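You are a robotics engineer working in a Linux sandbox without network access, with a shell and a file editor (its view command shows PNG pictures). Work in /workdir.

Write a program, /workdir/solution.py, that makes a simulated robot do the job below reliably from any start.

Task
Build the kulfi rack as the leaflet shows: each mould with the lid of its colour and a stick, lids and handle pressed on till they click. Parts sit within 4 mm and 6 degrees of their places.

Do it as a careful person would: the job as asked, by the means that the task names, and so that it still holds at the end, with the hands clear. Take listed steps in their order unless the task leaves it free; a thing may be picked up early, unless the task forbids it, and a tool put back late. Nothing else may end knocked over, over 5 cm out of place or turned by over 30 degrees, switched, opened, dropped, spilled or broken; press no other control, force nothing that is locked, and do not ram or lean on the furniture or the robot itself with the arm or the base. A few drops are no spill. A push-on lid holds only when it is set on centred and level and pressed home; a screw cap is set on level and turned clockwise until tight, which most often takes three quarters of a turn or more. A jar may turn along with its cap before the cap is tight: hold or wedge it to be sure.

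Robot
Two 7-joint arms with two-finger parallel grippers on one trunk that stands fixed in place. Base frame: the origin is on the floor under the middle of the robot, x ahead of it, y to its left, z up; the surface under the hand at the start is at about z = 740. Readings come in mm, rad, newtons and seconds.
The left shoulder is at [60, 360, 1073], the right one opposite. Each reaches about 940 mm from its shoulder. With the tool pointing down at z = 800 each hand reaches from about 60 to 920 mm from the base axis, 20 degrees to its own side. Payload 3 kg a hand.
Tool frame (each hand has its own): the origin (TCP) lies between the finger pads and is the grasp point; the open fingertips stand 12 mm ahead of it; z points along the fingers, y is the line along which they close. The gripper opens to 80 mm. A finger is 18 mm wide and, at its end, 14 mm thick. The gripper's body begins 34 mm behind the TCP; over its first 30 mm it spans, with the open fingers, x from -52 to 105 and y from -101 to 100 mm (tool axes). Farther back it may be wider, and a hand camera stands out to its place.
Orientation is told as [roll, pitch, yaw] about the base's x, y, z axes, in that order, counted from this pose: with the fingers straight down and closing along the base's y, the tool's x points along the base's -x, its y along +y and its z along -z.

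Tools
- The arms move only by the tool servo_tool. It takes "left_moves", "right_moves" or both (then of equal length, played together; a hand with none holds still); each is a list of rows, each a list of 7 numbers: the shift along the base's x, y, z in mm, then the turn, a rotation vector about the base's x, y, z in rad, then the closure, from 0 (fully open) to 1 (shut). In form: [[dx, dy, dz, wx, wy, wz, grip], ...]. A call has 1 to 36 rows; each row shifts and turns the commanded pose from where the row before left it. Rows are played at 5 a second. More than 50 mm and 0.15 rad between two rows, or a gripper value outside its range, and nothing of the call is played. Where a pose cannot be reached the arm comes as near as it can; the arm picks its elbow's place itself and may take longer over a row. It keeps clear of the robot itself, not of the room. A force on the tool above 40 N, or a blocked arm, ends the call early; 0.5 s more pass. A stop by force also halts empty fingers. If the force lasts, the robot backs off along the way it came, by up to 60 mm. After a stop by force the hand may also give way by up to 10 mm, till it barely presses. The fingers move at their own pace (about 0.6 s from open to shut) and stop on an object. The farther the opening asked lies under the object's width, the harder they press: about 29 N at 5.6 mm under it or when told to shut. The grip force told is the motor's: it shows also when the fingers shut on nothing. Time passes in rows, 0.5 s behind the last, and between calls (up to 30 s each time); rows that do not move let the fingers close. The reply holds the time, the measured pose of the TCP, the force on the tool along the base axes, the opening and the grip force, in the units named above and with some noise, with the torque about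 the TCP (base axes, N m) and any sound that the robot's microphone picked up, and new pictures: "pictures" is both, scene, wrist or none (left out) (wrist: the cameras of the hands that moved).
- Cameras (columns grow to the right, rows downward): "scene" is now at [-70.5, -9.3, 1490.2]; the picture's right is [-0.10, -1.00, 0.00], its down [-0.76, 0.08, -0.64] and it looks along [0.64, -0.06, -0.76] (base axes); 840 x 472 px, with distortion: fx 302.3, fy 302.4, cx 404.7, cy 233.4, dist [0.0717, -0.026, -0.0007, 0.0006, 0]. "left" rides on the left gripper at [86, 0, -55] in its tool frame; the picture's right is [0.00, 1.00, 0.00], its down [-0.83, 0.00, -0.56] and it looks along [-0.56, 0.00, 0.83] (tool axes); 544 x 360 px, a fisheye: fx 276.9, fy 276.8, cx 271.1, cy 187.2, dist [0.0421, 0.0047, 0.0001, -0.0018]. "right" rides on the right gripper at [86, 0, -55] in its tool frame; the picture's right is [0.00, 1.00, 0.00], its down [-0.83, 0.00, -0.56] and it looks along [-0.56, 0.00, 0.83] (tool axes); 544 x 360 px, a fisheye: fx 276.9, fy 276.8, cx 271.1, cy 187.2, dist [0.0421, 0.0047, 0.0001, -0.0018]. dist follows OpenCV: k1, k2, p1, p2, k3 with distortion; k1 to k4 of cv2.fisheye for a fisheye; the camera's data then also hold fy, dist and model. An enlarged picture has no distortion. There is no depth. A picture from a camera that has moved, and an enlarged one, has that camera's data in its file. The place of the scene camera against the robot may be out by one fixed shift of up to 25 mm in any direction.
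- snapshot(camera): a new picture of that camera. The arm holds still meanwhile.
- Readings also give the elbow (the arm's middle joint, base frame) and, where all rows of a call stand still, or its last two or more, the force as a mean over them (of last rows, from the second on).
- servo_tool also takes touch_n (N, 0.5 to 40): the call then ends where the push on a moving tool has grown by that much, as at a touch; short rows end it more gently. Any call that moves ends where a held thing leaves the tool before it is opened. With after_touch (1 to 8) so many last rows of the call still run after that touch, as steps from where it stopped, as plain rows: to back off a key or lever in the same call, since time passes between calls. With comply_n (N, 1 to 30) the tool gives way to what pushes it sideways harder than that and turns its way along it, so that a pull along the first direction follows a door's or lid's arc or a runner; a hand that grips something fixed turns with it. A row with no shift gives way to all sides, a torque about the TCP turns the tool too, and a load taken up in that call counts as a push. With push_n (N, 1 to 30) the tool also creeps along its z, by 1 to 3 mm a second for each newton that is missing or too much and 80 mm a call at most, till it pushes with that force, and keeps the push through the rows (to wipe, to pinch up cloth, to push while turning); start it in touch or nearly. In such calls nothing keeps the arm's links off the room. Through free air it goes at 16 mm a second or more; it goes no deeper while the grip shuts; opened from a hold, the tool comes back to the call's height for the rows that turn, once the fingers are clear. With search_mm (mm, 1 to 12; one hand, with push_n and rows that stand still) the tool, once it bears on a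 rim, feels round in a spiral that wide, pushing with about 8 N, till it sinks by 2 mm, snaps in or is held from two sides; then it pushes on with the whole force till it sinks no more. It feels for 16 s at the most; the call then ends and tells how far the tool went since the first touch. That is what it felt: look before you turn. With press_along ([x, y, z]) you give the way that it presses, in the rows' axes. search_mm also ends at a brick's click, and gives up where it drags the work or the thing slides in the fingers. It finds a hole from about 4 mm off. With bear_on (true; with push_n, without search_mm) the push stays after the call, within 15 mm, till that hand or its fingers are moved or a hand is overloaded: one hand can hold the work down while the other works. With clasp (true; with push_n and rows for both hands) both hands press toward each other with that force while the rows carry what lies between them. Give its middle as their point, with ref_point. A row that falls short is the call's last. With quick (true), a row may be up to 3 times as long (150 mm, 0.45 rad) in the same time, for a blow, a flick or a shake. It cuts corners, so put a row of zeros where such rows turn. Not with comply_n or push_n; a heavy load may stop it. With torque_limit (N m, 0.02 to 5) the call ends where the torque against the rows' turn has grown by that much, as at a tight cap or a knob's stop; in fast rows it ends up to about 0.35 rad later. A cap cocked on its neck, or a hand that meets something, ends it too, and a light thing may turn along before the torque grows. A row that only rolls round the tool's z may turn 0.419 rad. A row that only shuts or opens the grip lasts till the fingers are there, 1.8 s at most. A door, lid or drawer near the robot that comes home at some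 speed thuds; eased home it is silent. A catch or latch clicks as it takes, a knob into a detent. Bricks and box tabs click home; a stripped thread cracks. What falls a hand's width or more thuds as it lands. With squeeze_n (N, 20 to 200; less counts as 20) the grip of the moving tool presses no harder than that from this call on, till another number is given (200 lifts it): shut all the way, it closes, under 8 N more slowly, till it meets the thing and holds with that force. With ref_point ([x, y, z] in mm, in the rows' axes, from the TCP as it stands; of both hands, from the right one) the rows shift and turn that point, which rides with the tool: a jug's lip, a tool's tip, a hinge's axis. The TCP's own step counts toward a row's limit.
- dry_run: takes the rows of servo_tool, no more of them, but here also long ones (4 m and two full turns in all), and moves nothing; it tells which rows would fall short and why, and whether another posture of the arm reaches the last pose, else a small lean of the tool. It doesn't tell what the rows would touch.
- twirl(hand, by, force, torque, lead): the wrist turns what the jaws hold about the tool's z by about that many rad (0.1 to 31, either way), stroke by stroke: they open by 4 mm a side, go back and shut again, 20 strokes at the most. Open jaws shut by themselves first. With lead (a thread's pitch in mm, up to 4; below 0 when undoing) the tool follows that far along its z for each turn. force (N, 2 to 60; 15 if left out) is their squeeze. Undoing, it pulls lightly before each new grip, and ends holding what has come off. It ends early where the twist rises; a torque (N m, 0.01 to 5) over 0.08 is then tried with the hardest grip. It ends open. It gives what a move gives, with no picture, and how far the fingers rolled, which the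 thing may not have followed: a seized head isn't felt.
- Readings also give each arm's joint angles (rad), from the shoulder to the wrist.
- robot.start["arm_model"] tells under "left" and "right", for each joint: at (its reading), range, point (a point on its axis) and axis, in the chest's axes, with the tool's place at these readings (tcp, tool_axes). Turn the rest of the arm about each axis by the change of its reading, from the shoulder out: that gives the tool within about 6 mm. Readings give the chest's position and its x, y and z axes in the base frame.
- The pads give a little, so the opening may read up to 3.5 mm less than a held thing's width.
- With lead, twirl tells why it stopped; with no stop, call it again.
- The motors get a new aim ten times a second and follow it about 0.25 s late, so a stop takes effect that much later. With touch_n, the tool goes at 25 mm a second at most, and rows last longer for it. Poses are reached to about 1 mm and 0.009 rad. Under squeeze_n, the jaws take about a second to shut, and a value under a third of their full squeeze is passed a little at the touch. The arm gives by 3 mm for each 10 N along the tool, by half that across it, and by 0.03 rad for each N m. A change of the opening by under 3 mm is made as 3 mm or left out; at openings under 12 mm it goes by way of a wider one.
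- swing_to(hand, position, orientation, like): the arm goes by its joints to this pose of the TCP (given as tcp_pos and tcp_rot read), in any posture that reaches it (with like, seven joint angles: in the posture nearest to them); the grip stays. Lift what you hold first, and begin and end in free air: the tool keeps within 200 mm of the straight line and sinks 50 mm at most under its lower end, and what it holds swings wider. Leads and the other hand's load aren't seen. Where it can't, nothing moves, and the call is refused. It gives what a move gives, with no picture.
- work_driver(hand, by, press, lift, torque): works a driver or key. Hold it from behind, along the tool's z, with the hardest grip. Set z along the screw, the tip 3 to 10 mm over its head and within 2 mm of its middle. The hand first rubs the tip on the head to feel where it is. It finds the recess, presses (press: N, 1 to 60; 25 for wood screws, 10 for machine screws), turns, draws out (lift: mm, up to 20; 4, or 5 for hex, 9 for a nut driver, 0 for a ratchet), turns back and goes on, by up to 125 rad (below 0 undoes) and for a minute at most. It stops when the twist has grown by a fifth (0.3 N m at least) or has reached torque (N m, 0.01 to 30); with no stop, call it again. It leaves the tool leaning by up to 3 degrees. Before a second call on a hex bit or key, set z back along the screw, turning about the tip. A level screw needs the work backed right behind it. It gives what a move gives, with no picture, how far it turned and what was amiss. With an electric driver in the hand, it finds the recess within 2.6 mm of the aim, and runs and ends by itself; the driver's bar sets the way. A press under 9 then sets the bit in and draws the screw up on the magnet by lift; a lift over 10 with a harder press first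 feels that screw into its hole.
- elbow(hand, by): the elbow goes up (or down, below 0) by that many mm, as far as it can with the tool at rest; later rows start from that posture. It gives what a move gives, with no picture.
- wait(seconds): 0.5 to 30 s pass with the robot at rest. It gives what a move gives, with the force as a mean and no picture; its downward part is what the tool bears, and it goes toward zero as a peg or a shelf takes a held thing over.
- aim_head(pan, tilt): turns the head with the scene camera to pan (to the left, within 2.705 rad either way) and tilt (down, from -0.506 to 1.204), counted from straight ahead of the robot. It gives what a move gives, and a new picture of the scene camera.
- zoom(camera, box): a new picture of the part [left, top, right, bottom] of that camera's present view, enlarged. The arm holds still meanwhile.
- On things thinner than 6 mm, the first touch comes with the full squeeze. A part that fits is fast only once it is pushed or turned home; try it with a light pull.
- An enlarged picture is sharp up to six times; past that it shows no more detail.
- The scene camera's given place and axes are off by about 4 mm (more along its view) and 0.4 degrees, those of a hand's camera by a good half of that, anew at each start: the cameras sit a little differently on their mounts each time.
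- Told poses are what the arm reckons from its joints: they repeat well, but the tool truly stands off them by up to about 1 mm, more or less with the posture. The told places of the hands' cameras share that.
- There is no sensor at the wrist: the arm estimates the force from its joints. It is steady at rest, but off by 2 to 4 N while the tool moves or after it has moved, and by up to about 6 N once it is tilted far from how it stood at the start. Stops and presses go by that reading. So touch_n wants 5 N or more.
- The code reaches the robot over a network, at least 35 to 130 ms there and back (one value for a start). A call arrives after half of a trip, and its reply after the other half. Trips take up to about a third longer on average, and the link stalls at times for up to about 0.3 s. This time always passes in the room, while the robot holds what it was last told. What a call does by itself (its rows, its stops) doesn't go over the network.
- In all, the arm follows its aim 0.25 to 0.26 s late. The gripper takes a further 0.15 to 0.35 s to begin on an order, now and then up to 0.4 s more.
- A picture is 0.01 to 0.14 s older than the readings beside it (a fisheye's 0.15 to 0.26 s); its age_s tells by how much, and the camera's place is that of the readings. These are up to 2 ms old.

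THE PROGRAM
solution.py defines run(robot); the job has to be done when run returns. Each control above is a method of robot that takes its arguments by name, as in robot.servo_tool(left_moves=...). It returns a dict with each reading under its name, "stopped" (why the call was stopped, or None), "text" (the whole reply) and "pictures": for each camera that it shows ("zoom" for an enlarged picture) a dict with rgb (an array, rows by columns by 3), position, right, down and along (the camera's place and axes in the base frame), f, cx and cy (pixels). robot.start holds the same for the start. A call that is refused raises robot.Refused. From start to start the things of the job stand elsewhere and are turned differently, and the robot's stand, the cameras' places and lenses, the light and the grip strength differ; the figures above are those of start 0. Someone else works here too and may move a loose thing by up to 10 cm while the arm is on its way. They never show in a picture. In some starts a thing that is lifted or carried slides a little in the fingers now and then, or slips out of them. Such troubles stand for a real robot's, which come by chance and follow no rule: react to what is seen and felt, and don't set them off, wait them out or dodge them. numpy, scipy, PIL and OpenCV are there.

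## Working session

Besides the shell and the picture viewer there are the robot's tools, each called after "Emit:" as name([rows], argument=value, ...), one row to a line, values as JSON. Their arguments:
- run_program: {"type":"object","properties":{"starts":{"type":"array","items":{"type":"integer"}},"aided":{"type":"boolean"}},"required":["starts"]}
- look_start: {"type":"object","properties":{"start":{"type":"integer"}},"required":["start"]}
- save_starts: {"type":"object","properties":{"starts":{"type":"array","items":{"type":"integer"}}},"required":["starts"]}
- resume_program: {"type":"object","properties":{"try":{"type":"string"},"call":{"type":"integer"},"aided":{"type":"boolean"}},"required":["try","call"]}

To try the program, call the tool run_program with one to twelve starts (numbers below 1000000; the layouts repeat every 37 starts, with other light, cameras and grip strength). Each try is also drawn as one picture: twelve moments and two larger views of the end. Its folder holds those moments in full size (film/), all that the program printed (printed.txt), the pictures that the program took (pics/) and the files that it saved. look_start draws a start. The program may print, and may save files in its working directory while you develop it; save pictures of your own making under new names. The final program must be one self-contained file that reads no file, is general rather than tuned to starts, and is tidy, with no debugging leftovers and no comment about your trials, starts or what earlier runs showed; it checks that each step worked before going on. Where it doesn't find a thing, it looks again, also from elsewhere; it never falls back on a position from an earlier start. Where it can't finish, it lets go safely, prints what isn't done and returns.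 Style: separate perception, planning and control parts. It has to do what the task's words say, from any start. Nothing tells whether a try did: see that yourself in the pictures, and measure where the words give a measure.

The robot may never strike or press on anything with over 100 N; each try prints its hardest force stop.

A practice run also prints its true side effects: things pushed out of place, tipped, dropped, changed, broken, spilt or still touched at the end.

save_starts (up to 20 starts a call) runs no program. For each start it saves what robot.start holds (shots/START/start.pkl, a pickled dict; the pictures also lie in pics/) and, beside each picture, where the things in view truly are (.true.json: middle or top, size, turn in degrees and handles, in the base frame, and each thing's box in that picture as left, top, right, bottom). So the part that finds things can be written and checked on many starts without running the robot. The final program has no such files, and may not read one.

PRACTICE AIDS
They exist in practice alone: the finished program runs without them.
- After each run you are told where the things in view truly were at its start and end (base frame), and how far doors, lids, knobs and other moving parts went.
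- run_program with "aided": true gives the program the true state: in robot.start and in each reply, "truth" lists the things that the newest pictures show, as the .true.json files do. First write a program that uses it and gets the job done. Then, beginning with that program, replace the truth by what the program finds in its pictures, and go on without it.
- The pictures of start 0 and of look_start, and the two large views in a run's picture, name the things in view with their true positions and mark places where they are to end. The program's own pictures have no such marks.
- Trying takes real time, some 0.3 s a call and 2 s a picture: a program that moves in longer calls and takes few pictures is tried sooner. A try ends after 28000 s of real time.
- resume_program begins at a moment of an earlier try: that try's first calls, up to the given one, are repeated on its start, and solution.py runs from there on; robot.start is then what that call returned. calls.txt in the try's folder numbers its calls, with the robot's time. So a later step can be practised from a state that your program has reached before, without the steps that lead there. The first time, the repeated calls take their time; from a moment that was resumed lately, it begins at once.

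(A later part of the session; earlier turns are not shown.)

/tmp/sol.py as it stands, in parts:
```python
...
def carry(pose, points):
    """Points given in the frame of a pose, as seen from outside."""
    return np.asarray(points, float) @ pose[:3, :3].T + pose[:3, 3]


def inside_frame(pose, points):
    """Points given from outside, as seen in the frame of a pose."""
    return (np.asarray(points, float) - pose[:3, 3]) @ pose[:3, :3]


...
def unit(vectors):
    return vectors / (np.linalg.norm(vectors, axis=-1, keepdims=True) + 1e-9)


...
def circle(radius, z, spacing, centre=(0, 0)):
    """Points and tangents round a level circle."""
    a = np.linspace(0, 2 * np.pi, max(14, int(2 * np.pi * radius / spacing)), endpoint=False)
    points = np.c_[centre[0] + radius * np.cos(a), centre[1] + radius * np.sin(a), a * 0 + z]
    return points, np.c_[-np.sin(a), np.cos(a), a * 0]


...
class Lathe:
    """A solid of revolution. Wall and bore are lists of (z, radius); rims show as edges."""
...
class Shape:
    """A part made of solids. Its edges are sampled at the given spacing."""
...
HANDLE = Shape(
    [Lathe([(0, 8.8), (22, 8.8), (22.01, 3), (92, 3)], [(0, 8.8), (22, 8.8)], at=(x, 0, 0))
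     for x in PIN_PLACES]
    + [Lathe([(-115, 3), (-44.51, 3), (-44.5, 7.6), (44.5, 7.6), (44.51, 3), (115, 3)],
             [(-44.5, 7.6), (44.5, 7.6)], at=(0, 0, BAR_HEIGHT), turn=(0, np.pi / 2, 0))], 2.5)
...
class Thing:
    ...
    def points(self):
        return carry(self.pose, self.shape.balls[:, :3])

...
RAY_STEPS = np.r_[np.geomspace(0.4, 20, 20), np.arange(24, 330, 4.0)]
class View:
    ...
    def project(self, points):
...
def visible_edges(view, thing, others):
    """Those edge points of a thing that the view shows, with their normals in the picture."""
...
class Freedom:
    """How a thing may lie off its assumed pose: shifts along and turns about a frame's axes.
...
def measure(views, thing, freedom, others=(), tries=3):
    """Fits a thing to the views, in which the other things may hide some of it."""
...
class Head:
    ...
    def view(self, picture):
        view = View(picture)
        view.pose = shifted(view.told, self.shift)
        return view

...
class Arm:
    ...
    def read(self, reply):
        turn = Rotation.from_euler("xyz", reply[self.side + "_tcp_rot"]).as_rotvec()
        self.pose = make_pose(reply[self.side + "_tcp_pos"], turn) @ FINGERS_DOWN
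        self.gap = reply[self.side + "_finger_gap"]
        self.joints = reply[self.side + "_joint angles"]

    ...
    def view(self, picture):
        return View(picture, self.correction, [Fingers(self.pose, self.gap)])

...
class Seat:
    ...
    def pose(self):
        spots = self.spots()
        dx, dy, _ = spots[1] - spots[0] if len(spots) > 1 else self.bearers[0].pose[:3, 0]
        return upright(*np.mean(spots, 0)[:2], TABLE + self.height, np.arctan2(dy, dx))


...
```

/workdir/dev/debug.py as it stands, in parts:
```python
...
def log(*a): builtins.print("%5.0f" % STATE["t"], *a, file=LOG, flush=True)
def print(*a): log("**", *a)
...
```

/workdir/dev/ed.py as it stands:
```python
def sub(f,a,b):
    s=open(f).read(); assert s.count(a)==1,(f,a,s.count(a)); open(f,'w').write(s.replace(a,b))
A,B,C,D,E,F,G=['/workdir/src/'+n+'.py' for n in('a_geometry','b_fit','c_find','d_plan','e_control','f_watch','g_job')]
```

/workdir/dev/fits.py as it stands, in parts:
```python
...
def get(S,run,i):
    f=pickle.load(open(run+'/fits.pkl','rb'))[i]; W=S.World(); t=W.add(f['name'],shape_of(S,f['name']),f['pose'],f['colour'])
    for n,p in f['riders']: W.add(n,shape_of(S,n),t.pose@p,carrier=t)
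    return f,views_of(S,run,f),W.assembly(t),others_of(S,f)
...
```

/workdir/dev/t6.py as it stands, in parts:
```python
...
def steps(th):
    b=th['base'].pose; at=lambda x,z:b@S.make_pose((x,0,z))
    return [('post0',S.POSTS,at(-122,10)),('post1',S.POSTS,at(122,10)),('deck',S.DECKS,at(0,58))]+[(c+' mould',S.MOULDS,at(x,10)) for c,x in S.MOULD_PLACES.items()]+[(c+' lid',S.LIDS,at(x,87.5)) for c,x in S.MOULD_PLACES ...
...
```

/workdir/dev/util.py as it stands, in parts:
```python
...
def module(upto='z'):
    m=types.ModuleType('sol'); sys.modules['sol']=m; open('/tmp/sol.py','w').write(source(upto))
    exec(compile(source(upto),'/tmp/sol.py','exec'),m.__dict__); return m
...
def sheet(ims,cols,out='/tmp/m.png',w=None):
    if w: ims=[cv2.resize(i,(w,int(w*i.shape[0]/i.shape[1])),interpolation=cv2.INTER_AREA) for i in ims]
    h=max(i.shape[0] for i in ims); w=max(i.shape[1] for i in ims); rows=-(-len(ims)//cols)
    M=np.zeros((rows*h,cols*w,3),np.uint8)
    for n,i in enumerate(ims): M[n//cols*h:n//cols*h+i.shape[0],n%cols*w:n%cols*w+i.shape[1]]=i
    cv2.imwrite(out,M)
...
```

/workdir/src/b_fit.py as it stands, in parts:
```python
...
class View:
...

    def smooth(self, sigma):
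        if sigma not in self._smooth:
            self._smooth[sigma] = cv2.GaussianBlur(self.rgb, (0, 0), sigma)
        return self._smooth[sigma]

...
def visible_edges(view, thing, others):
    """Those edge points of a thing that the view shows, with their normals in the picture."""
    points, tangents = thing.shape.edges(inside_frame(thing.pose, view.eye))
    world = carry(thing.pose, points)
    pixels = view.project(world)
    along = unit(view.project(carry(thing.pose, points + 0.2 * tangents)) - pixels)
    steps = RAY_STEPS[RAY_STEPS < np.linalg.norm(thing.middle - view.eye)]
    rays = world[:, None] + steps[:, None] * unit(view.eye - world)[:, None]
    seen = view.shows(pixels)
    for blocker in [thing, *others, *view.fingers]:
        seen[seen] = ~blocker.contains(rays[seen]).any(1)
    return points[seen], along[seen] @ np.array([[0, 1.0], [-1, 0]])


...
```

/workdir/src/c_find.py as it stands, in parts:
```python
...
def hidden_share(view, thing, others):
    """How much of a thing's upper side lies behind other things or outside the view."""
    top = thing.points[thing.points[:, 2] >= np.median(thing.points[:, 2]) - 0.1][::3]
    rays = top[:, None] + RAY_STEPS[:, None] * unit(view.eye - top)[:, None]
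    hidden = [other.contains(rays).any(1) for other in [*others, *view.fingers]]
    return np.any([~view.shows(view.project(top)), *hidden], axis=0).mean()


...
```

View /tmp/m.png

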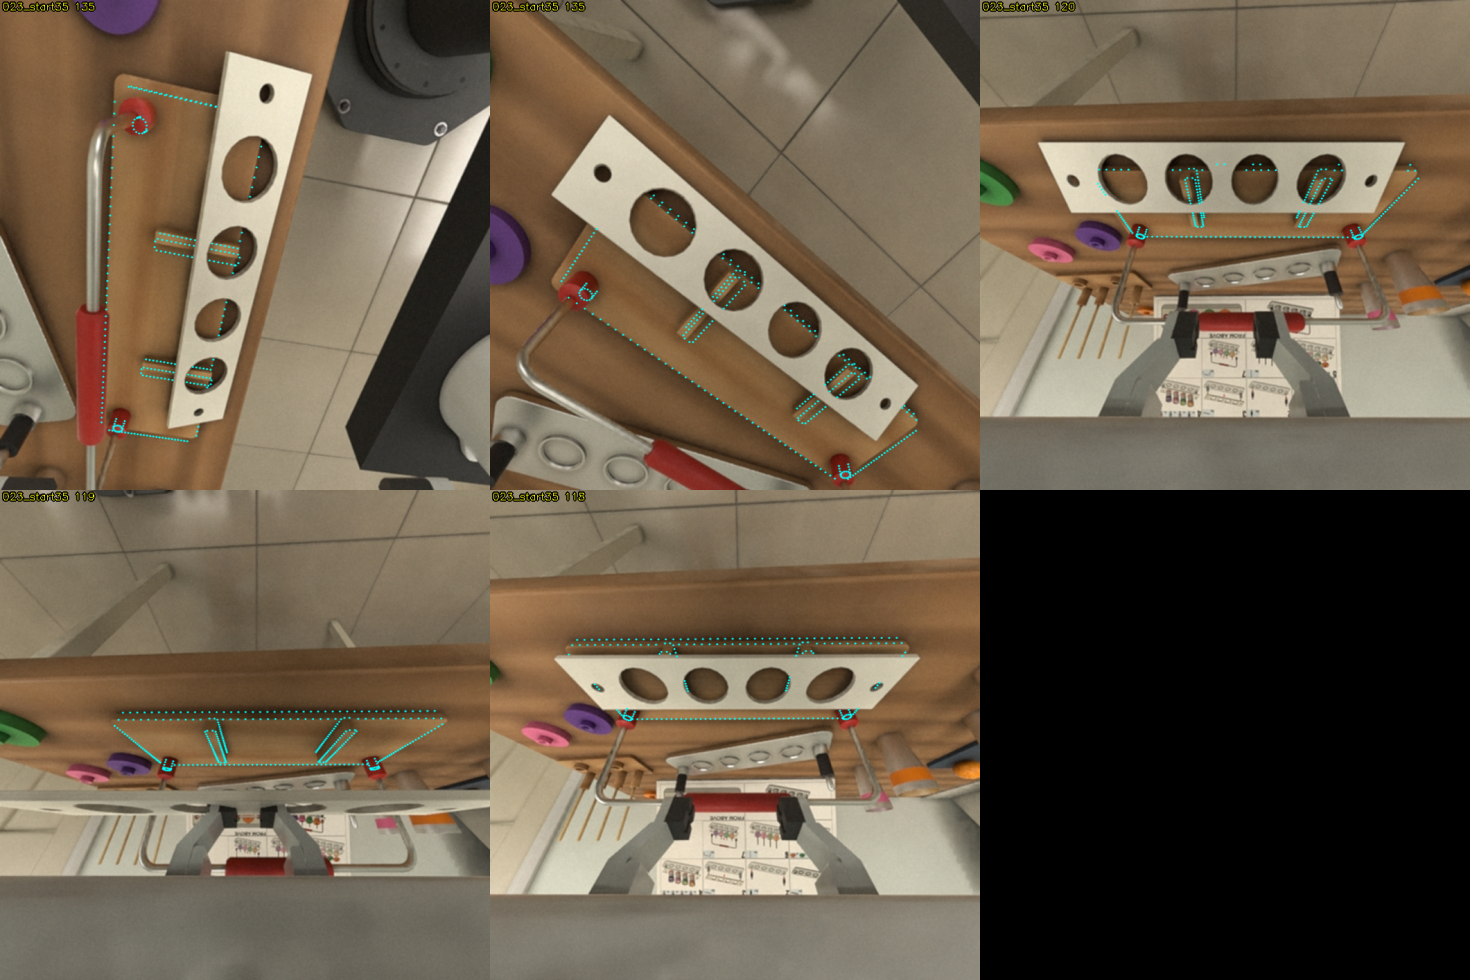

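```bash
cd /workdir; grep -E "STEP|\*\*" runs/023_start6/log.txt | sed -n '10,60p' | cut -c1-150; awk '/STEP .* stick/{f=1} f{print}' runs/023_start6/log.txt | grep -vE "dry_run" | sed -n '1,200p' | grep -E "fit|\*\*|STEP|stopped" | cut -c1-175 | head -70
```

```text
  364 STEP deck r-28/:10 [564.6 -11.5 750.9]
  398 STEP orange mould r+0:2 [ 615.9 -179.4  782.6]
  437 STEP green mould l+42:23 [924.4  87.4 782.3]
  459 ** green mould: the green mould slipped out of the fingers
  459 ** locate green mould [891.   76.5 904.4]
  479 ** located green mould True [791.3  93.5 757.4] lean 85
  479 STEP pink mould l+7:3 [765.2 213.2 782.8]
  512 STEP purple mould l+0:3 [683.6 160.7 782.6]
  544 STEP green mould l+84:39 ASIDE [755.8 152.3 740. ] [791.3  93.5 757.4]
  604 ** untwist left [  4.   41.4   4.7 107.1 131.5  58.9  20.6]
  611 STEP green mould l+14:3 [755.8 152.3 782.5]
  642 STEP orange lid l+0:4 [ 319.3 -183.1  749.6]
  686 STEP green lid r+7:1 [ 355.  -104.9  749.7]
  719 STEP pink lid r-7:2 [ 439.  -156.7  749.7]
  752 STEP purple lid r-7:2 [ 590.2 -349.4  749.7]
  788 STEP orange stick r+0:0 [ 474.2 -291.8  810.2]
  820 STEP green stick r+0:0 [ 497.  -264.   810.2]
  832 ** green stick: the stick slipped out of the fingers
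  832 ** locate stick [ 497.2 -264.3  850.9]
  845 ** located stick True [ 521. -236.  807.] lean 0
  845 STEP green stick r+0:0 [ 451.8 -319.2  810.1]
  878 STEP pink stick r+0:2 [ 521. -236.  807.]
  908 STEP purple stick r+0:0 [ 520.6 -235.9  810.1]
  920 ** purple stick: the fingers closed to 0 mm, not on the stick
  921 ** locate holder [ 470.2 -264.3  764.3]
  936 ** located holder True [ 470.2 -264.4  763.8] lean 0
  936 ** locate stick [ 515.9 -238.3  810.1]
  951 ** located stick True [ 498.9 -264.7  810. ] lean 2
  951 STEP purple stick r-7:0 [ 498.9 -264.7  810. ]
  989 STEP handle l+0:3 [540.4  27.  803.6]
 1033 ** handle: the handle does not go in
 1072 ** The rack is built.
  788 STEP orange stick r+0:0 [ 474.2 -291.8  810.2]
  792  fit191 sight stick q0.62 d [ 0.7  0.6 -0. ] lean 0.3 dyaw -0.0 ERR [0.9 0.7 0.2] tilt 0
  806  fit192 measure_hold stick q0.62 d [0.5 0.2 0.2] lean 0.2 dyaw -0.0 ERR [1.  0.4 0.1] tilt 0
  806  fit193 sight orange lid q0.58 d [-1.5  0.1  0.1] lean 0.0 dyaw 0.0 ERR [0.6 0.  0.1] tilt 0
  820  fit194 sees_in_place stick q0.72 d [-0.3 -0.7 -0. ] lean 0.1 dyaw 0.0 ERR [0.2 0.1 0.5] tilt 0
  820 STEP green stick r+0:0 [ 497.  -264.   810.2]
  824  fit195 sight stick q0.72 d [ 0.2 -0.3  0. ] lean 0.2 dyaw 0.0 ERR [ 0.2 -0.3  0.2] tilt 0
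  832    #413 r 7  [ 497.3 -264.1  906.1] [ 0.2  0.2 58.2] F [0.  0.1 0.2] gap 0.0 stopped in row 5 (right hand): the held thing left the tool
  832 ** green stick: the stick slipped out of the fingers
  832 ** locate stick [ 497.2 -264.3  850.9]
  838  fit196 guess stick q0.46 d [15.2 13.6  0. ] lean 1.5 dyaw 0.0 ERR [ -7.6 -14.6   0.2] tilt 0
  838  fit197 find stick q0.33 d [ 2.3  2.9 -0. ] lean 90.0 dyaw 14.1 ERR [-84.4 152.1 -67.5] tilt 0
  838  fit198 find stick q0.30 d [-4.5  9.9  0. ] lean 90.0 dyaw 175.8 ERR [ 17.2  12.1 -67.5] tilt 0
  838  fit199 find stick q0.27 d [ 2.7 10.8  0. ] lean 90.0 dyaw -3.0 ERR [ 119.9 -111.9  -68.5] tilt 2
  840  fit200 inspect stick q0.42 d [ 8.2 12.1  0. ] lean 1.5 dyaw -0.0 ERR [ 0.6 -2.5  0.2] tilt 0
  845  fit201 confirm stick q0.62 d [ 1.5  2.6 -0. ] lean 1.5 dyaw -0.0 ERR [2.  0.1 0.2] tilt 0
  845  fit202 confirm stick q0.84 d [ 0.4  2.5 -3.2] lean 0.0 dyaw -1.6 ERR [ 1.  0. -3.] tilt 0
  845 ** located stick True [ 521. -236.  807.] lean 0
  845  fit203 sight holder q0.60 d [ 0.7  0.4 -0.1] lean 0.2 dyaw -0.2
  845 STEP green stick r+0:0 [ 451.8 -319.2  810.1]
  851  fit204 sight stick q0.83 d [-0.2 -0.7  0. ] lean 0.2 dyaw 0.0 ERR [ 0.6 -0.9  0.1] tilt 0
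  865  fit205 measure_hold stick q0.77 d [0.7 1.  1.4] lean 0.4 dyaw 0.0 ERR [0.  0.1 1.1] tilt 0
  865  fit206 sight green lid q0.60 d [-0.5 -0.7  0.1] lean 0.0 dyaw -0.0 ERR [-0.1  0.2  0.1] tilt 0
  873    #439 r 7 {'touch_n': 9} [630.6 -27.9 872.3] [-0.3  0.6 50.2] F [-0.5  1.2  2.3] gap 4.6 stopped in row 7 (right hand): TOUCH
  878  fit207 sees_in_place stick q0.82 d [ 0.4 -0.8  0.1] lean 0.2 dyaw -0.0 ERR [ 0.1  0.2 -0.4] tilt 1
  878 STEP pink stick r+0:2 [ 521. -236.  807.]
  883  fit208 sight stick q0.91 d [3.  0.4 0. ] lean 0.0 dyaw -0.0 ERR [ 3.9  0.4 -3. ] tilt 0
  895  fit209 measure_hold stick q0.71 d [-0.3  0.3  0.4] lean 0.2 dyaw 0.0 ERR [ 3.8  0.6 -3.6] tilt 0
  895  fit210 sight pink lid q0.43 d [-1.6 -0.6  0.1] lean 0.0 dyaw 0.0 ERR [ 0.5 -0.2  0.1] tilt 0
  908  fit211 sees_in_place stick q0.83 d [-1.4 -0.9 -0.3] lean 0.1 dyaw -0.0 ERR [ 1.  -0.3 -0.8] tilt 0
  908 STEP purple stick r+0:0 [ 520.6 -235.9  810.1]
  912  fit212 sight stick q0.35 d [-4.7 -2.3  0. ] lean 1.4 dyaw 0.0 ERR [17.9 26.7 -0.9] tilt 2
  920 ** purple stick: the fingers closed to 0 mm, not on the stick
  921 ** locate holder [ 470.2 -264.3  764.3]
  926  fit213 guess holder q0.60 d [ 0.4 -0.2 -0.5] lean 0.2 dyaw 0.2
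  926  fit214 guess holder q0.59 d [ 0.4 -0.2 -0.4] lean 0.2 dyaw 0.3
  926  fit215 find holder q0.30 d [-11.7  -0.6   0. ] lean 0.0 dyaw 0.4
  926  fit216 find holder q0.17 d [ 4.7 -3.5 -0. ] lean 0.0 dyaw -0.0
  926  fit217 find holder q0.23 d [-11.5  -4.3   0. ] lean 0.0 dyaw 3.3
  926  fit218 find holder q0.19 d [-1.4 -0.8 -0. ] lean 0.0 dyaw 2.6
  926  fit219 find holder q0.21 d [9.4 4.3 0. ] lean 0.0 dyaw 6.1
  926  fit220 find holder q0.19 d [ -7.2 -11.   -0. ] lean 0.0 dyaw -8.8
  932  fit221 inspect holder q0.42 d [ 0.3  0.1 -0.1] lean 0.2 dyaw -0.2
  936  fit222 confirm holder q0.47 d [-0.6  0.1  0. ] lean 0.3 dyaw 0.1
  936  fit223 confirm holder q0.53 d [-0.6  0.  -0.1] lean 0.9 dyaw 0.0
  936 ** located holder True [ 470.2 -264.4  763.8] lean 0
  936 ** locate stick [ 515.9 -238.3  810.1]
  944  fit224 guess stick q0.45 d [ -7.8 -12.8   0. ] lean 1.0 dyaw -0.0 ERR [ 9.9 14.  -1.4] tilt 2
  944  fit225 find stick q0.20 d [ -3.7 -10.5  -0. ] lean 90.0 dyaw -162.3 ERR [ 34.2  29.2 -68.5] tilt 2
  944  fit226 find stick q0.49 d [ 3.8 12.9  0. ] lean 90.0 dyaw 12.5 ERR [-83.8  28.1 -75.5] tilt 0
  944  fit227 find stick q0.30 d [ 8.7 -6.3 -0. ] lean 90.0 dyaw 10.0 ERR [-155.9  -26.1  -75.5] tilt 0
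  947  fit228 inspect stick q0.57 d [ -8.6 -13.7  -0. ] lean 1.0 dyaw 0.0 ERR [ 1.4  0.3 -1.4] tilt 2
  951  fit229 confirm stick q0.57 d [0. 0. 0.] lean 1.0 dyaw 0.0 ERR [ 1.4  0.3 -1.4] tilt 2
  951  fit230 confirm stick q0.77 d [-0.5  0.   0.4] lean 1.6 dyaw -1.0 ERR [ 0.9  0.3 -1. ] tilt 2
  951 ** located stick True [ 498.9 -264.7  810. ] lean 2
  951  fit231 sight holder q0.48 d [-0.  -0.   0.1] lean 0.3 dyaw -0.1
  951 STEP purple stick r-7:0 [ 498.9 -264.7  810. ]
  956  fit232 sight stick q0.63 d [-3.4 -2.2 -0. ] lean 1.5 dyaw -0.0 ERR [-2.5 -1.8 -1. ] tilt 2
  967  fit233 measure_hold stick q0.67 d [2.2 1.7 0.2] lean 2.5 dyaw 0.0 ERR [-0.6 -0.2 -0.6] tilt 0
  967  fit234 sight purple lid q0.55 d [-1.7 -1.4  0.1] lean 0.0 dyaw 0.0 ERR [0.1 0.3 0.1] tilt 0
  982  fit235 sees_in_place stick q0.80 d [-0.6 -0.9 -0.2] lean 0.0 dyaw -0.0 ERR [ 1.3  0.2 -0.7] tilt 1
  989 STEP handle l+0:3 [540.4  27.  803.6]
  996  fit236 sight deck q0.63 d [-0.8 -1.2 -0. ] lean 0.1 dyaw -0.8 ERR [-0.4 -0.1  0.3] tilt 180
 1000  fit237 sight handle q0.61 d [-1.1 -0.4 -0.1] lean 0.1 dyaw 0.1
 1012  fit238 measure_hold handle q0.43 d [-0.4  0.3  0.5] lean 0.4 dyaw -0.0
 1012  fit239 measure_hold handle q0.54 d [1.8 4.3 1.6] lean 0.6 dyaw 0.2
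 1012  fit240 sight orange lid q0.57 d [-0.7 -0.1  0.1] lean 0.0 dyaw -0.0 ERR [-0.2 -0.1  0.2] tilt 0
 1016    #533 l 13 {'touch_n': 9} [610.2 -53.9 922.1] [  24.3   -0.2 -131.6] F [ 1.  -1.4  1.2] gap 15.2 stopped in row 6 (left hand): TOUCH
 1033 ** handle: the handle does not go in
 1036  fit241 measure_hold handle q0.51 d [-0.5 -0.2  0.5] lean 0.5 dyaw -0.1
```

```bash
cd /workdir/dev; python3 fits.py 023_start6 196 212 237 238 239 241; awk '/STEP handle/{f=1} f{print}' ../runs/023_start6/log.txt | cut -c1-200 | sed -n '1,60p'
```

```text
  989 STEP handle l+0:3 [540.4  27.  803.6]
  996    #519 l 29  [605.5  -8.9 975.7] [ -0.1  -0.3 -79.8] F [1.  0.6 0.3] gap 79.9
  996  fit236 sight deck q0.63 d [-0.8 -1.2 -0. ] lean 0.1 dyaw -0.8 ERR [-0.4 -0.1  0.3] tilt 180
 1000    #521 l 15  [541.1  27.2 955.7] [  24.2   -0.1 -130.9] F [ 0.5 -1.6  0.8] gap 50.2
 1000  fit237 sight handle q0.61 d [-1.1 -0.4 -0.1] lean 0.1 dyaw 0.1
 1003    #523 l 7  [539.5  26.8 879.8] [  24.2   -0.1 -130.9] F [ 0.2 -1.8  2.5] gap 36.0
 1004    #524 l 6 {'touch_n': 10} [539.3  27.  852. ] [  24.2   -0.1 -130.9] F [ 0.1 -0.7  2.6] gap 36.0
 1005    #525 l 2  [539.3  27.3 852. ] [  24.1   -0.1 -130.9] F [-0.1 -0.9  2.5] gap 36.0
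 1007    #526 l 3  [539.2  27.3 852.1] [  24.1    0.  -130.9] F [ 0.5 -0.2  3.8] gap 15.2
 1009    #527 l 7  [539.4  27.2 899.5] [  24.1   -0.1 -130.9] F [ 0.5 -2.5 -0.7] gap 15.2
 1012    #529 l 11  [611.8 -49.  951.5] [  24.    -0.1 -131. ] F [-0.4 -0.4 -0.2] gap 15.2
 1012  fit238 measure_hold handle q0.43 d [-0.4  0.3  0.5] lean 0.4 dyaw -0.0
 1012  fit239 measure_hold handle q0.54 d [1.8 4.3 1.6] lean 0.6 dyaw 0.2
 1012  fit240 sight orange lid q0.57 d [-0.7 -0.1  0.1] lean 0.0 dyaw -0.0 ERR [-0.2 -0.1  0.2] tilt 0
 1014    #532 l 4  [610.  -52.7 925.6] [  24.2   -0.5 -131.5] F [ 1.4 -1.3  1.6] gap 15.2
 1016    #533 l 13 {'touch_n': 9} [610.2 -53.9 922.1] [  24.3   -0.2 -131.6] F [ 1.  -1.4  1.2] gap 15.2 stopped in row 6 (left hand): TOUCH
 1033    #534 l 3 {'push_n': 12, 'search_mm': 4, 'press_along': [0, 0, -1]} [611.5 -52.8 921.8] [  24.8   -0.5 -131.6] F [ 0.9 -0.9  8.8] gap 15.2 the left tool went since the first touch: [1.3, 0.2, 
 1033 ** handle: the handle does not go in
 1035    #535 l 5  [610.5 -52.4 945.9] [  24.5   -0.6 -131.5] F [-0.2 -2.5 -1.2] gap 15.2
 1036    #537 l 4  [610.1 -53.4 950.4] [  23.9   -0.4 -131.1] F [ 0.2 -1.3  1.2] gap 15.2
 1036  fit241 measure_hold handle q0.51 d [-0.5 -0.2  0.5] lean 0.5 dyaw -0.1
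 1036  fit242 sight green lid q0.53 d [-0.7  1.2  0.1] lean 0.0 dyaw 0.0 ERR [0.1 1.4 0.2] tilt 0
 1038    #540 l 4  [610.5 -53.2 924.8] [  24.3   -0.2 -131. ] F [ 0.  -2.2  1. ] gap 15.2
 1040    #541 l 2  [610.5 -53.3 924.6] [  24.3   -0.2 -131. ] F [-0.1 -2.1  0.9] gap 15.2
 1040    #542 l 2  [610.5 -53.3 924.6] [  24.3   -0.2 -131. ] F [-0.1 -2.2  1. ] gap 15.2
 1042    #543 l 12 {'touch_n': 9} [610.4 -53.3 921.8] [  24.7   -0.5 -131. ] F [ 1.  -0.9  2.1] gap 15.2 stopped in row 6 (left hand): TOUCH
 1056    #544 l 3 {'push_n': 12, 'search_mm': 4, 'press_along': [0, 0, -1]} [612.5 -49.5 908. ] [  25.    -0.4 -130.9] F [ 0.1 -1.6  2.6] gap 15.2 the left tool went since the first touch: [2.0, 4.3, 
 1058    #545 l 10 {'touch_n': 20} [612.2 -49.1 906.6] [  25.5   -0.4 -130.9] F [ 0.  -1.3  1.5] gap 15.2 heard: snap stopped in row 10 (left hand): TOUCH
 1059    #546 l 2  [612.2 -49.1 906.6] [  25.1   -0.3 -130.8] F [-1.2 -0.3  1.1] gap 15.2
 1060    #547 l 2  [612.3 -49.1 906.6] [  24.9   -0.3 -130.8] F [-1.4 -0.3  0.6] gap 15.2
 1062    #548 l 3  [612.2 -49.1 906.6] [  24.9   -0.3 -130.8] F [-0.5 -0.9  1.4] gap 36.3
 1063    #549 l 5  [612.5 -49.  934.7] [  24.9   -0.3 -130.8] F [ 0.5 -2.   0.8] gap 36.3
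 1065    #550 l 7  [ 612.1  -49.5 1010.6] [  24.9   -0.3 -130.8] F [ 0.9 -1.9  0.8] gap 36.3
 1065  fit243 sees_in_place handle q0.59 d [0.4 0.1 0.6] lean 0.1 dyaw 0.3
 1072    #553 l 31  [ 360.4  460.  1400.2] [-0.3 -0.2 -0.1] F [ 1.2 -0.8 -0.8] gap 36.3
 1072 ** The rack is built.
 1072 real 1231 s
```

View /tmp/m.png

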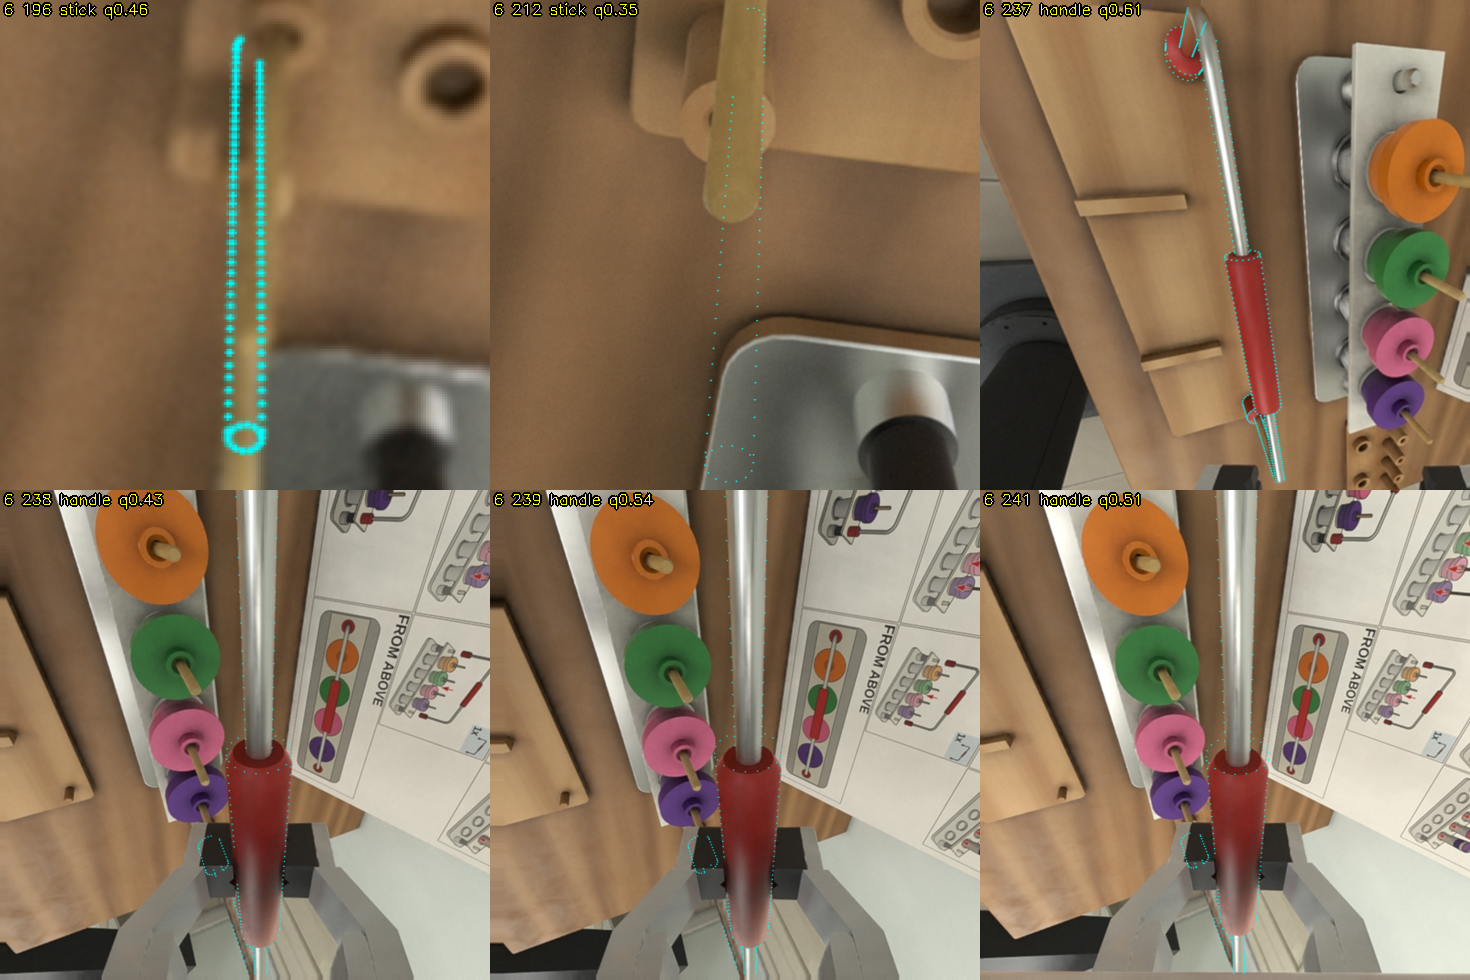

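```bash
cd /workdir/dev; python3 - <<'EOF'
from ed import *
sub(B,'''    steps = RAY_STEPS[RAY_STEPS < np.linalg.norm(thing.middle - view.eye)]
    rays = world[:, None] + steps[:, None] * unit(view.eye - world)[:, None]
''','''    rays = view.rays_from(world)
''')
sub(B,'''    def smooth(self, sigma):
''','''    def rays_from(self, points):
        """Points along the way from each of these points to the camera."""
        lengths = np.linalg.norm(self.eye - points, axis=1, keepdims=True)
        shares = np.minimum(RAY_STEPS[RAY_STEPS < lengths.max()] / lengths, 1)
        return points[:, None] + shares[..., None] * (self.eye - points)[:, None]

    def smooth(self, sigma):
''')
sub(C,'''    rays = top[:, None] + RAY_STEPS[:, None] * unit(view.eye - top)[:, None]
''','''    rays = view.rays_from(top)
''')
EOF
cat > stats.py <<'EOF'
import pickle,glob,sys,re,numpy as np,collections
np.set_printoptions(precision=2,suppress=True,linewidth=200)
R=collections.defaultdict(list)
for pat in sys.argv[1:]:
  for r in sorted(glob.glob(f'/workdir/runs/{pat}_start*')):
    for l in open(r+'/log.txt'):
        m=re.match(r'\s*\d+\s+fit(\d+) (\S+) (.*?) q([\d.]+) d \[(.*?)\].*?(ERR \[(.*?)\])?( tilt (\S+))?$',l.strip('\n'))
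        if not m: continue
        e=np.array(m[7].split(),float) if m[7] else None
        R[m[2],m[3].split()[-1]].append((float(m[4]),e,r.split('/')[-1],m[1]))
for k in sorted(R):
    if k[0] in('find','guess','sketch','calibrate'): continue
    q=np.array([a[0] for a in R[k]]); E=[(np.hypot(*a[1][:2]),a) for a in R[k] if a[1] is not None]
    s=''
    if E:
        e=np.array([a for a,_ in E]); w=max(E,key=lambda a:a[0]); s='err %s worst %s %s'%(np.percentile(e,[50,90,100]),w[1][2],w[1][3])
    lo=min(R[k],key=lambda a:a[0])
    print('%-14s %-7s n%3d q'%(*k,len(q)),np.percentile(q,[0,5,50]),lo[2],lo[3],s)
EOF
python3 stats.py 023
```

```text
confirm        deck    n 28 q [0.34 0.5  0.86] 023_start6 140 err [0.5  0.99 1.89] worst 023_start1 119
confirm        holder  n  4 q [0.47 0.48 0.58] 023_start6 222 
confirm        mould   n  4 q [0.45 0.46 0.55] 023_start6 158 err [0.34 0.54 0.58] worst 023_start6 158
confirm        stick   n  4 q [0.57 0.58 0.7 ] 023_start6 229 err [1.22 1.83 2.  ] worst 023_start6 201
inspect        deck    n 14 q [0.39 0.4  0.83] 023_start6 139 err [0.47 1.5  1.94] worst 023_start1 118
inspect        holder  n  2 q [0.42 0.43 0.54] 023_start6 221 
inspect        mould   n  2 q [0.51 0.52 0.56] 023_start6 157 err [0.64 0.66 0.67] worst 023_start6 157
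inspect        stick   n  2 q [0.42 0.43 0.49] 023_start6 200 err [2.   2.46 2.57] worst 023_start6 200
measure_hold   deck    n 16 q [0.44 0.55 0.67] 023_start6 118 err [ 0.88  8.27 16.39] worst 023_start6 119
measure_hold   handle  n 16 q [0.43 0.45 0.51] 023_start6 238 
measure_hold   lid     n 40 q [0.51 0.61 0.66] 023_start33 144 err [1.3  1.91 2.31] worst 023_start33 156
measure_hold   mould   n 43 q [0.44 0.53 0.72] 023_start11 122 err [0.63 1.5  1.79] worst 023_start11 143
measure_hold   post    n 27 q [0.71 0.72 0.78] 023_start6 107 err [1.8  2.57 3.44] worst 023_start6 107
measure_hold   stick   n 40 q [0.62 0.67 0.78] 023_start6 192 err [0.7  1.43 3.85] worst 023_start6 209
sees_in_place  deck    n 12 q [0.3  0.32 0.78] 023_start35 120 err [0.74 1.56 2.44] worst 023_start1 107
sees_in_place  handle  n 10 q [0.48 0.52 0.6 ] 023_start9 161 
sees_in_place  lid     n 40 q [0.62 0.65 0.71] 023_start33 154 err [1.38 2.16 2.94] worst 023_start7 133
sees_in_place  mould   n 42 q [0.57 0.66 0.77] 023_start36 121 err [0.6  1.41 2.05] worst 023_start8 127
sees_in_place  post    n 27 q [0.79 0.81 0.86] 023_start6 113 err [1.03 1.87 2.18] worst 023_start6 113
sees_in_place  stick   n 40 q [0.71 0.72 0.83] 023_start4 139 err [0.89 1.43 2.39] worst 023_start11 176
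sight          base    n 37 q [0.47 0.59 0.68] 023_start6 143 err [0.8  1.83 3.  ] worst 023_start6 143
sight          deck    n 75 q [0.55 0.59 0.73] 023_start6 144 err [0.63 1.5  2.75] worst 023_start6 144
sight          handle  n 25 q [0.5  0.53 0.65] 023_start3 169 
sight          holder  n 14 q [0.28 0.41 0.59] 023_start33 103 
sight          lid     n140 q [0.4  0.44 0.53] 023_start11 99 err [0.88 1.51 2.68] worst 023_start8 164
sight          mould   n132 q [0.52 0.59 0.72] 023_start11 121 err [0.72 1.34 2.37] worst 023_start9 86
sight          post    n 54 q [0.58 0.65 0.78] 023_start0 109 err [1.29 2.69 3.7 ] worst 023_start6 146
sight          stick   n 42 q [0.35 0.63 0.83] 023_start6 212 err [ 1.14  2.14 32.14] worst 023_start6 212
```

```bash
cd /workdir/dev; cat > t18.py <<'EOF'
from fits import *
import re
S=module()
cases=[]
for r in sorted(glob.glob('/workdir/runs/023_start*')):
    for l in open(r+'/log.txt'):
        m=re.search(r'fit(\d+) measure_hold handle',l)
        if m: cases.append((r,int(m[1]))); break
def shape(e,re_,c,R):
    return S.Shape(S.HANDLE.solids[:2]+[S.Lathe([(-115,3),(-e-.01,3),(-e,re_),(-e+c,R),(e-c,R),(e,re_),(e+.01,3),(115,3)],[(s*z,r) for s in(-1,1) for z,r in((e,re_),(e-c,R))],at=(0,0,S.BAR_HEIGHT),turn=(0,np.pi/2,0))],2.5)
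D=[get(S,*c) for c in cases]
for name,sh in [('old',S.HANDLE)]+[(p,shape(*p)) for p in((45,6,1.5,7.5),(45,5.5,2,7.5),(45,6,2,7.5),(45,6,3,7.5),(45,6.5,1,7.5),(45,6,2,7.6),(45,6,2,7.4))]:
    out=[];dx=[]
    for f,vs,t,o in D:
        t=S.replace(t,shape=sh,pose=f['before']); fit=S.measure(vs,t,S.Freedom(*f['freedom']),o); out.append(fit.quality); dx.append(S.inside_frame(f['freedom'][0],fit.pose[:3,3])[0]-S.inside_frame(f['freedom'][0],t.pose[:3,3])[0])
    print(name,np.array(out),np.mean(out).round(3),np.array(dx).round(1))
EOF
python3 t18.py
```

```text
old [0.65 0.55 0.56 0.56 0.6  0.69 0.54 0.59 0.52 0.55] 0.582 [ 0.2 -0.6 -2.7 -0.3 -0.   0.   0.9  2.   1.4 -0.2]
(45, 6, 1.5, 7.5) [0.67 0.53 0.53 0.5  0.59 0.58 0.53 0.56 0.5  0.52] 0.551 [ 0.  -0.5 -2.4 -0.1  0.1  0.5 -0.7  2.3  1.1 -0.1]
(45, 5.5, 2, 7.5) [0.67 0.52 0.5  0.52 0.56 0.6  0.5  0.58 0.49 0.51] 0.547 [ 0.  -0.6 -1.7  0.1  0.1  0.7 -0.5 -0.5  1.4 -0.2]
(45, 6, 2, 7.5) [0.68 0.53 0.53 0.51 0.59 0.59 0.52 0.56 0.5  0.53] 0.553 [ 0.1 -0.5 -2.9 -0.   0.1  0.6  0.4 -0.9  1.1 -0.1]
(45, 6, 3, 7.5) [0.68 0.54 0.53 0.54 0.61 0.59 0.51 0.57 0.47 0.52] 0.555 [ 0.2 -0.5 -2.7  0.2  0.1  0.9 -0.6  1.7  0.3 -0.2]
(45, 6.5, 1, 7.5) [0.66 0.5  0.52 0.54 0.56 0.61 0.53 0.55 0.47 0.51] 0.547 [-0.1 -0.5 -2.5  0.3  0.1  0.5 -3.1  2.2  0.7 -0.2]
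(45, 6, 2, 7.6) [0.67 0.56 0.53 0.56 0.63 0.65 0.57 0.63 0.53 0.57] 0.59 [-0.1 -0.5 -3.  -0.1  0.1  0.6  0.4 -0.6  1.1 -0.1]
(45, 6, 2, 7.4) [0.66 0.53 0.54 0.53 0.59 0.53 0.54 0.53 0.45 0.51] 0.54 [ 0.3 -0.5 -0.1 -1.4  0.1  0.9 -2.9 -1.5  0.3 -0.2]
```

```bash
cd /workdir/dev; cat > t19.py <<'EOF'
exec(open('t18.py').read().split('D=[')[0])
ims=[]
for c in cases[:9]:
    f,vs,t,o=get(S,*c); t=S.replace(t,pose=f['before']); v=vs[0]
    s=np.sign(S.inside_frame(t.pose,v.eye)[0]); ctr=v.project(S.carry(t.pose,(s*44,0,103.5)))
    k=5; im=cv2.resize(v.rgb[:,:,::-1].astype(np.uint8),None,fx=k,fy=k,interpolation=cv2.INTER_CUBIC)
    im=(255*(im/255.)**0.6).astype(np.uint8)
    P,n=S.visible_edges(v,t,o)
    for u in (v.project(S.carry(t.pose,P))+.5)*k-.5: cv2.circle(im,(int(u[0]),int(u[1])),2,(255,255,0),-1)
    im=cv2.getRectSubPix(im,(490,400),tuple(map(float,ctr*k))); cv2.putText(im,c[0][-8:]+' %d'%c[1],(3,14),0,.5,(0,0,0),2); ims.append(im)
sheet(ims,3)
EOF
python3 t19.py; cd ..; for r in runs/023_start*; do echo -n "$r "; awk '/STEP/{s=$3" "$4} /search_mm/{print "   ",s,$0}' $r/log.txt | sed -E 's/#[0-9]+ .*since the first touch://' | cut -c1-90; echo; done
```

```text
runs/023_start0     deck r-21/:18   271     [-1.9, 2.2, -0.1]

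runs/023_start1 
runs/023_start11     green lid   560     [-2.7, -3.5, -2.5]

runs/023_start3 
runs/023_start33     left post   219     [-2.1, 1.0, 0.0] stopped in row 3 (left hand): it sank and bears a
    purple lid   581     [-0.7, -0.6, -6.8] heard: snap stopped in row 3 (right hand): it 

runs/023_start35     left post   199     [-4.0, -2.4, -0.6]
    right post   240     [0.4, -0.2, -13.0] stopped in row 3 (left hand): it sank and bear

runs/023_start36 
runs/023_start4 
runs/023_start6     deck r-24:19   283     [-1.1, 3.3, 0.7]
    deck r-24:19   308     [-1.4, -3.1, -2.0]
    deck r-24:19   332     [-2.5, -3.2, -1.4]
    handle l+0:3  1033     [1.3, 0.2, -0.2]
    handle l+0:3  1056     [2.0, 4.3, -13.8] stopped in row 3 (left hand): it sank and bea

runs/023_start7 
runs/023_start8 
runs/023_start9 
```

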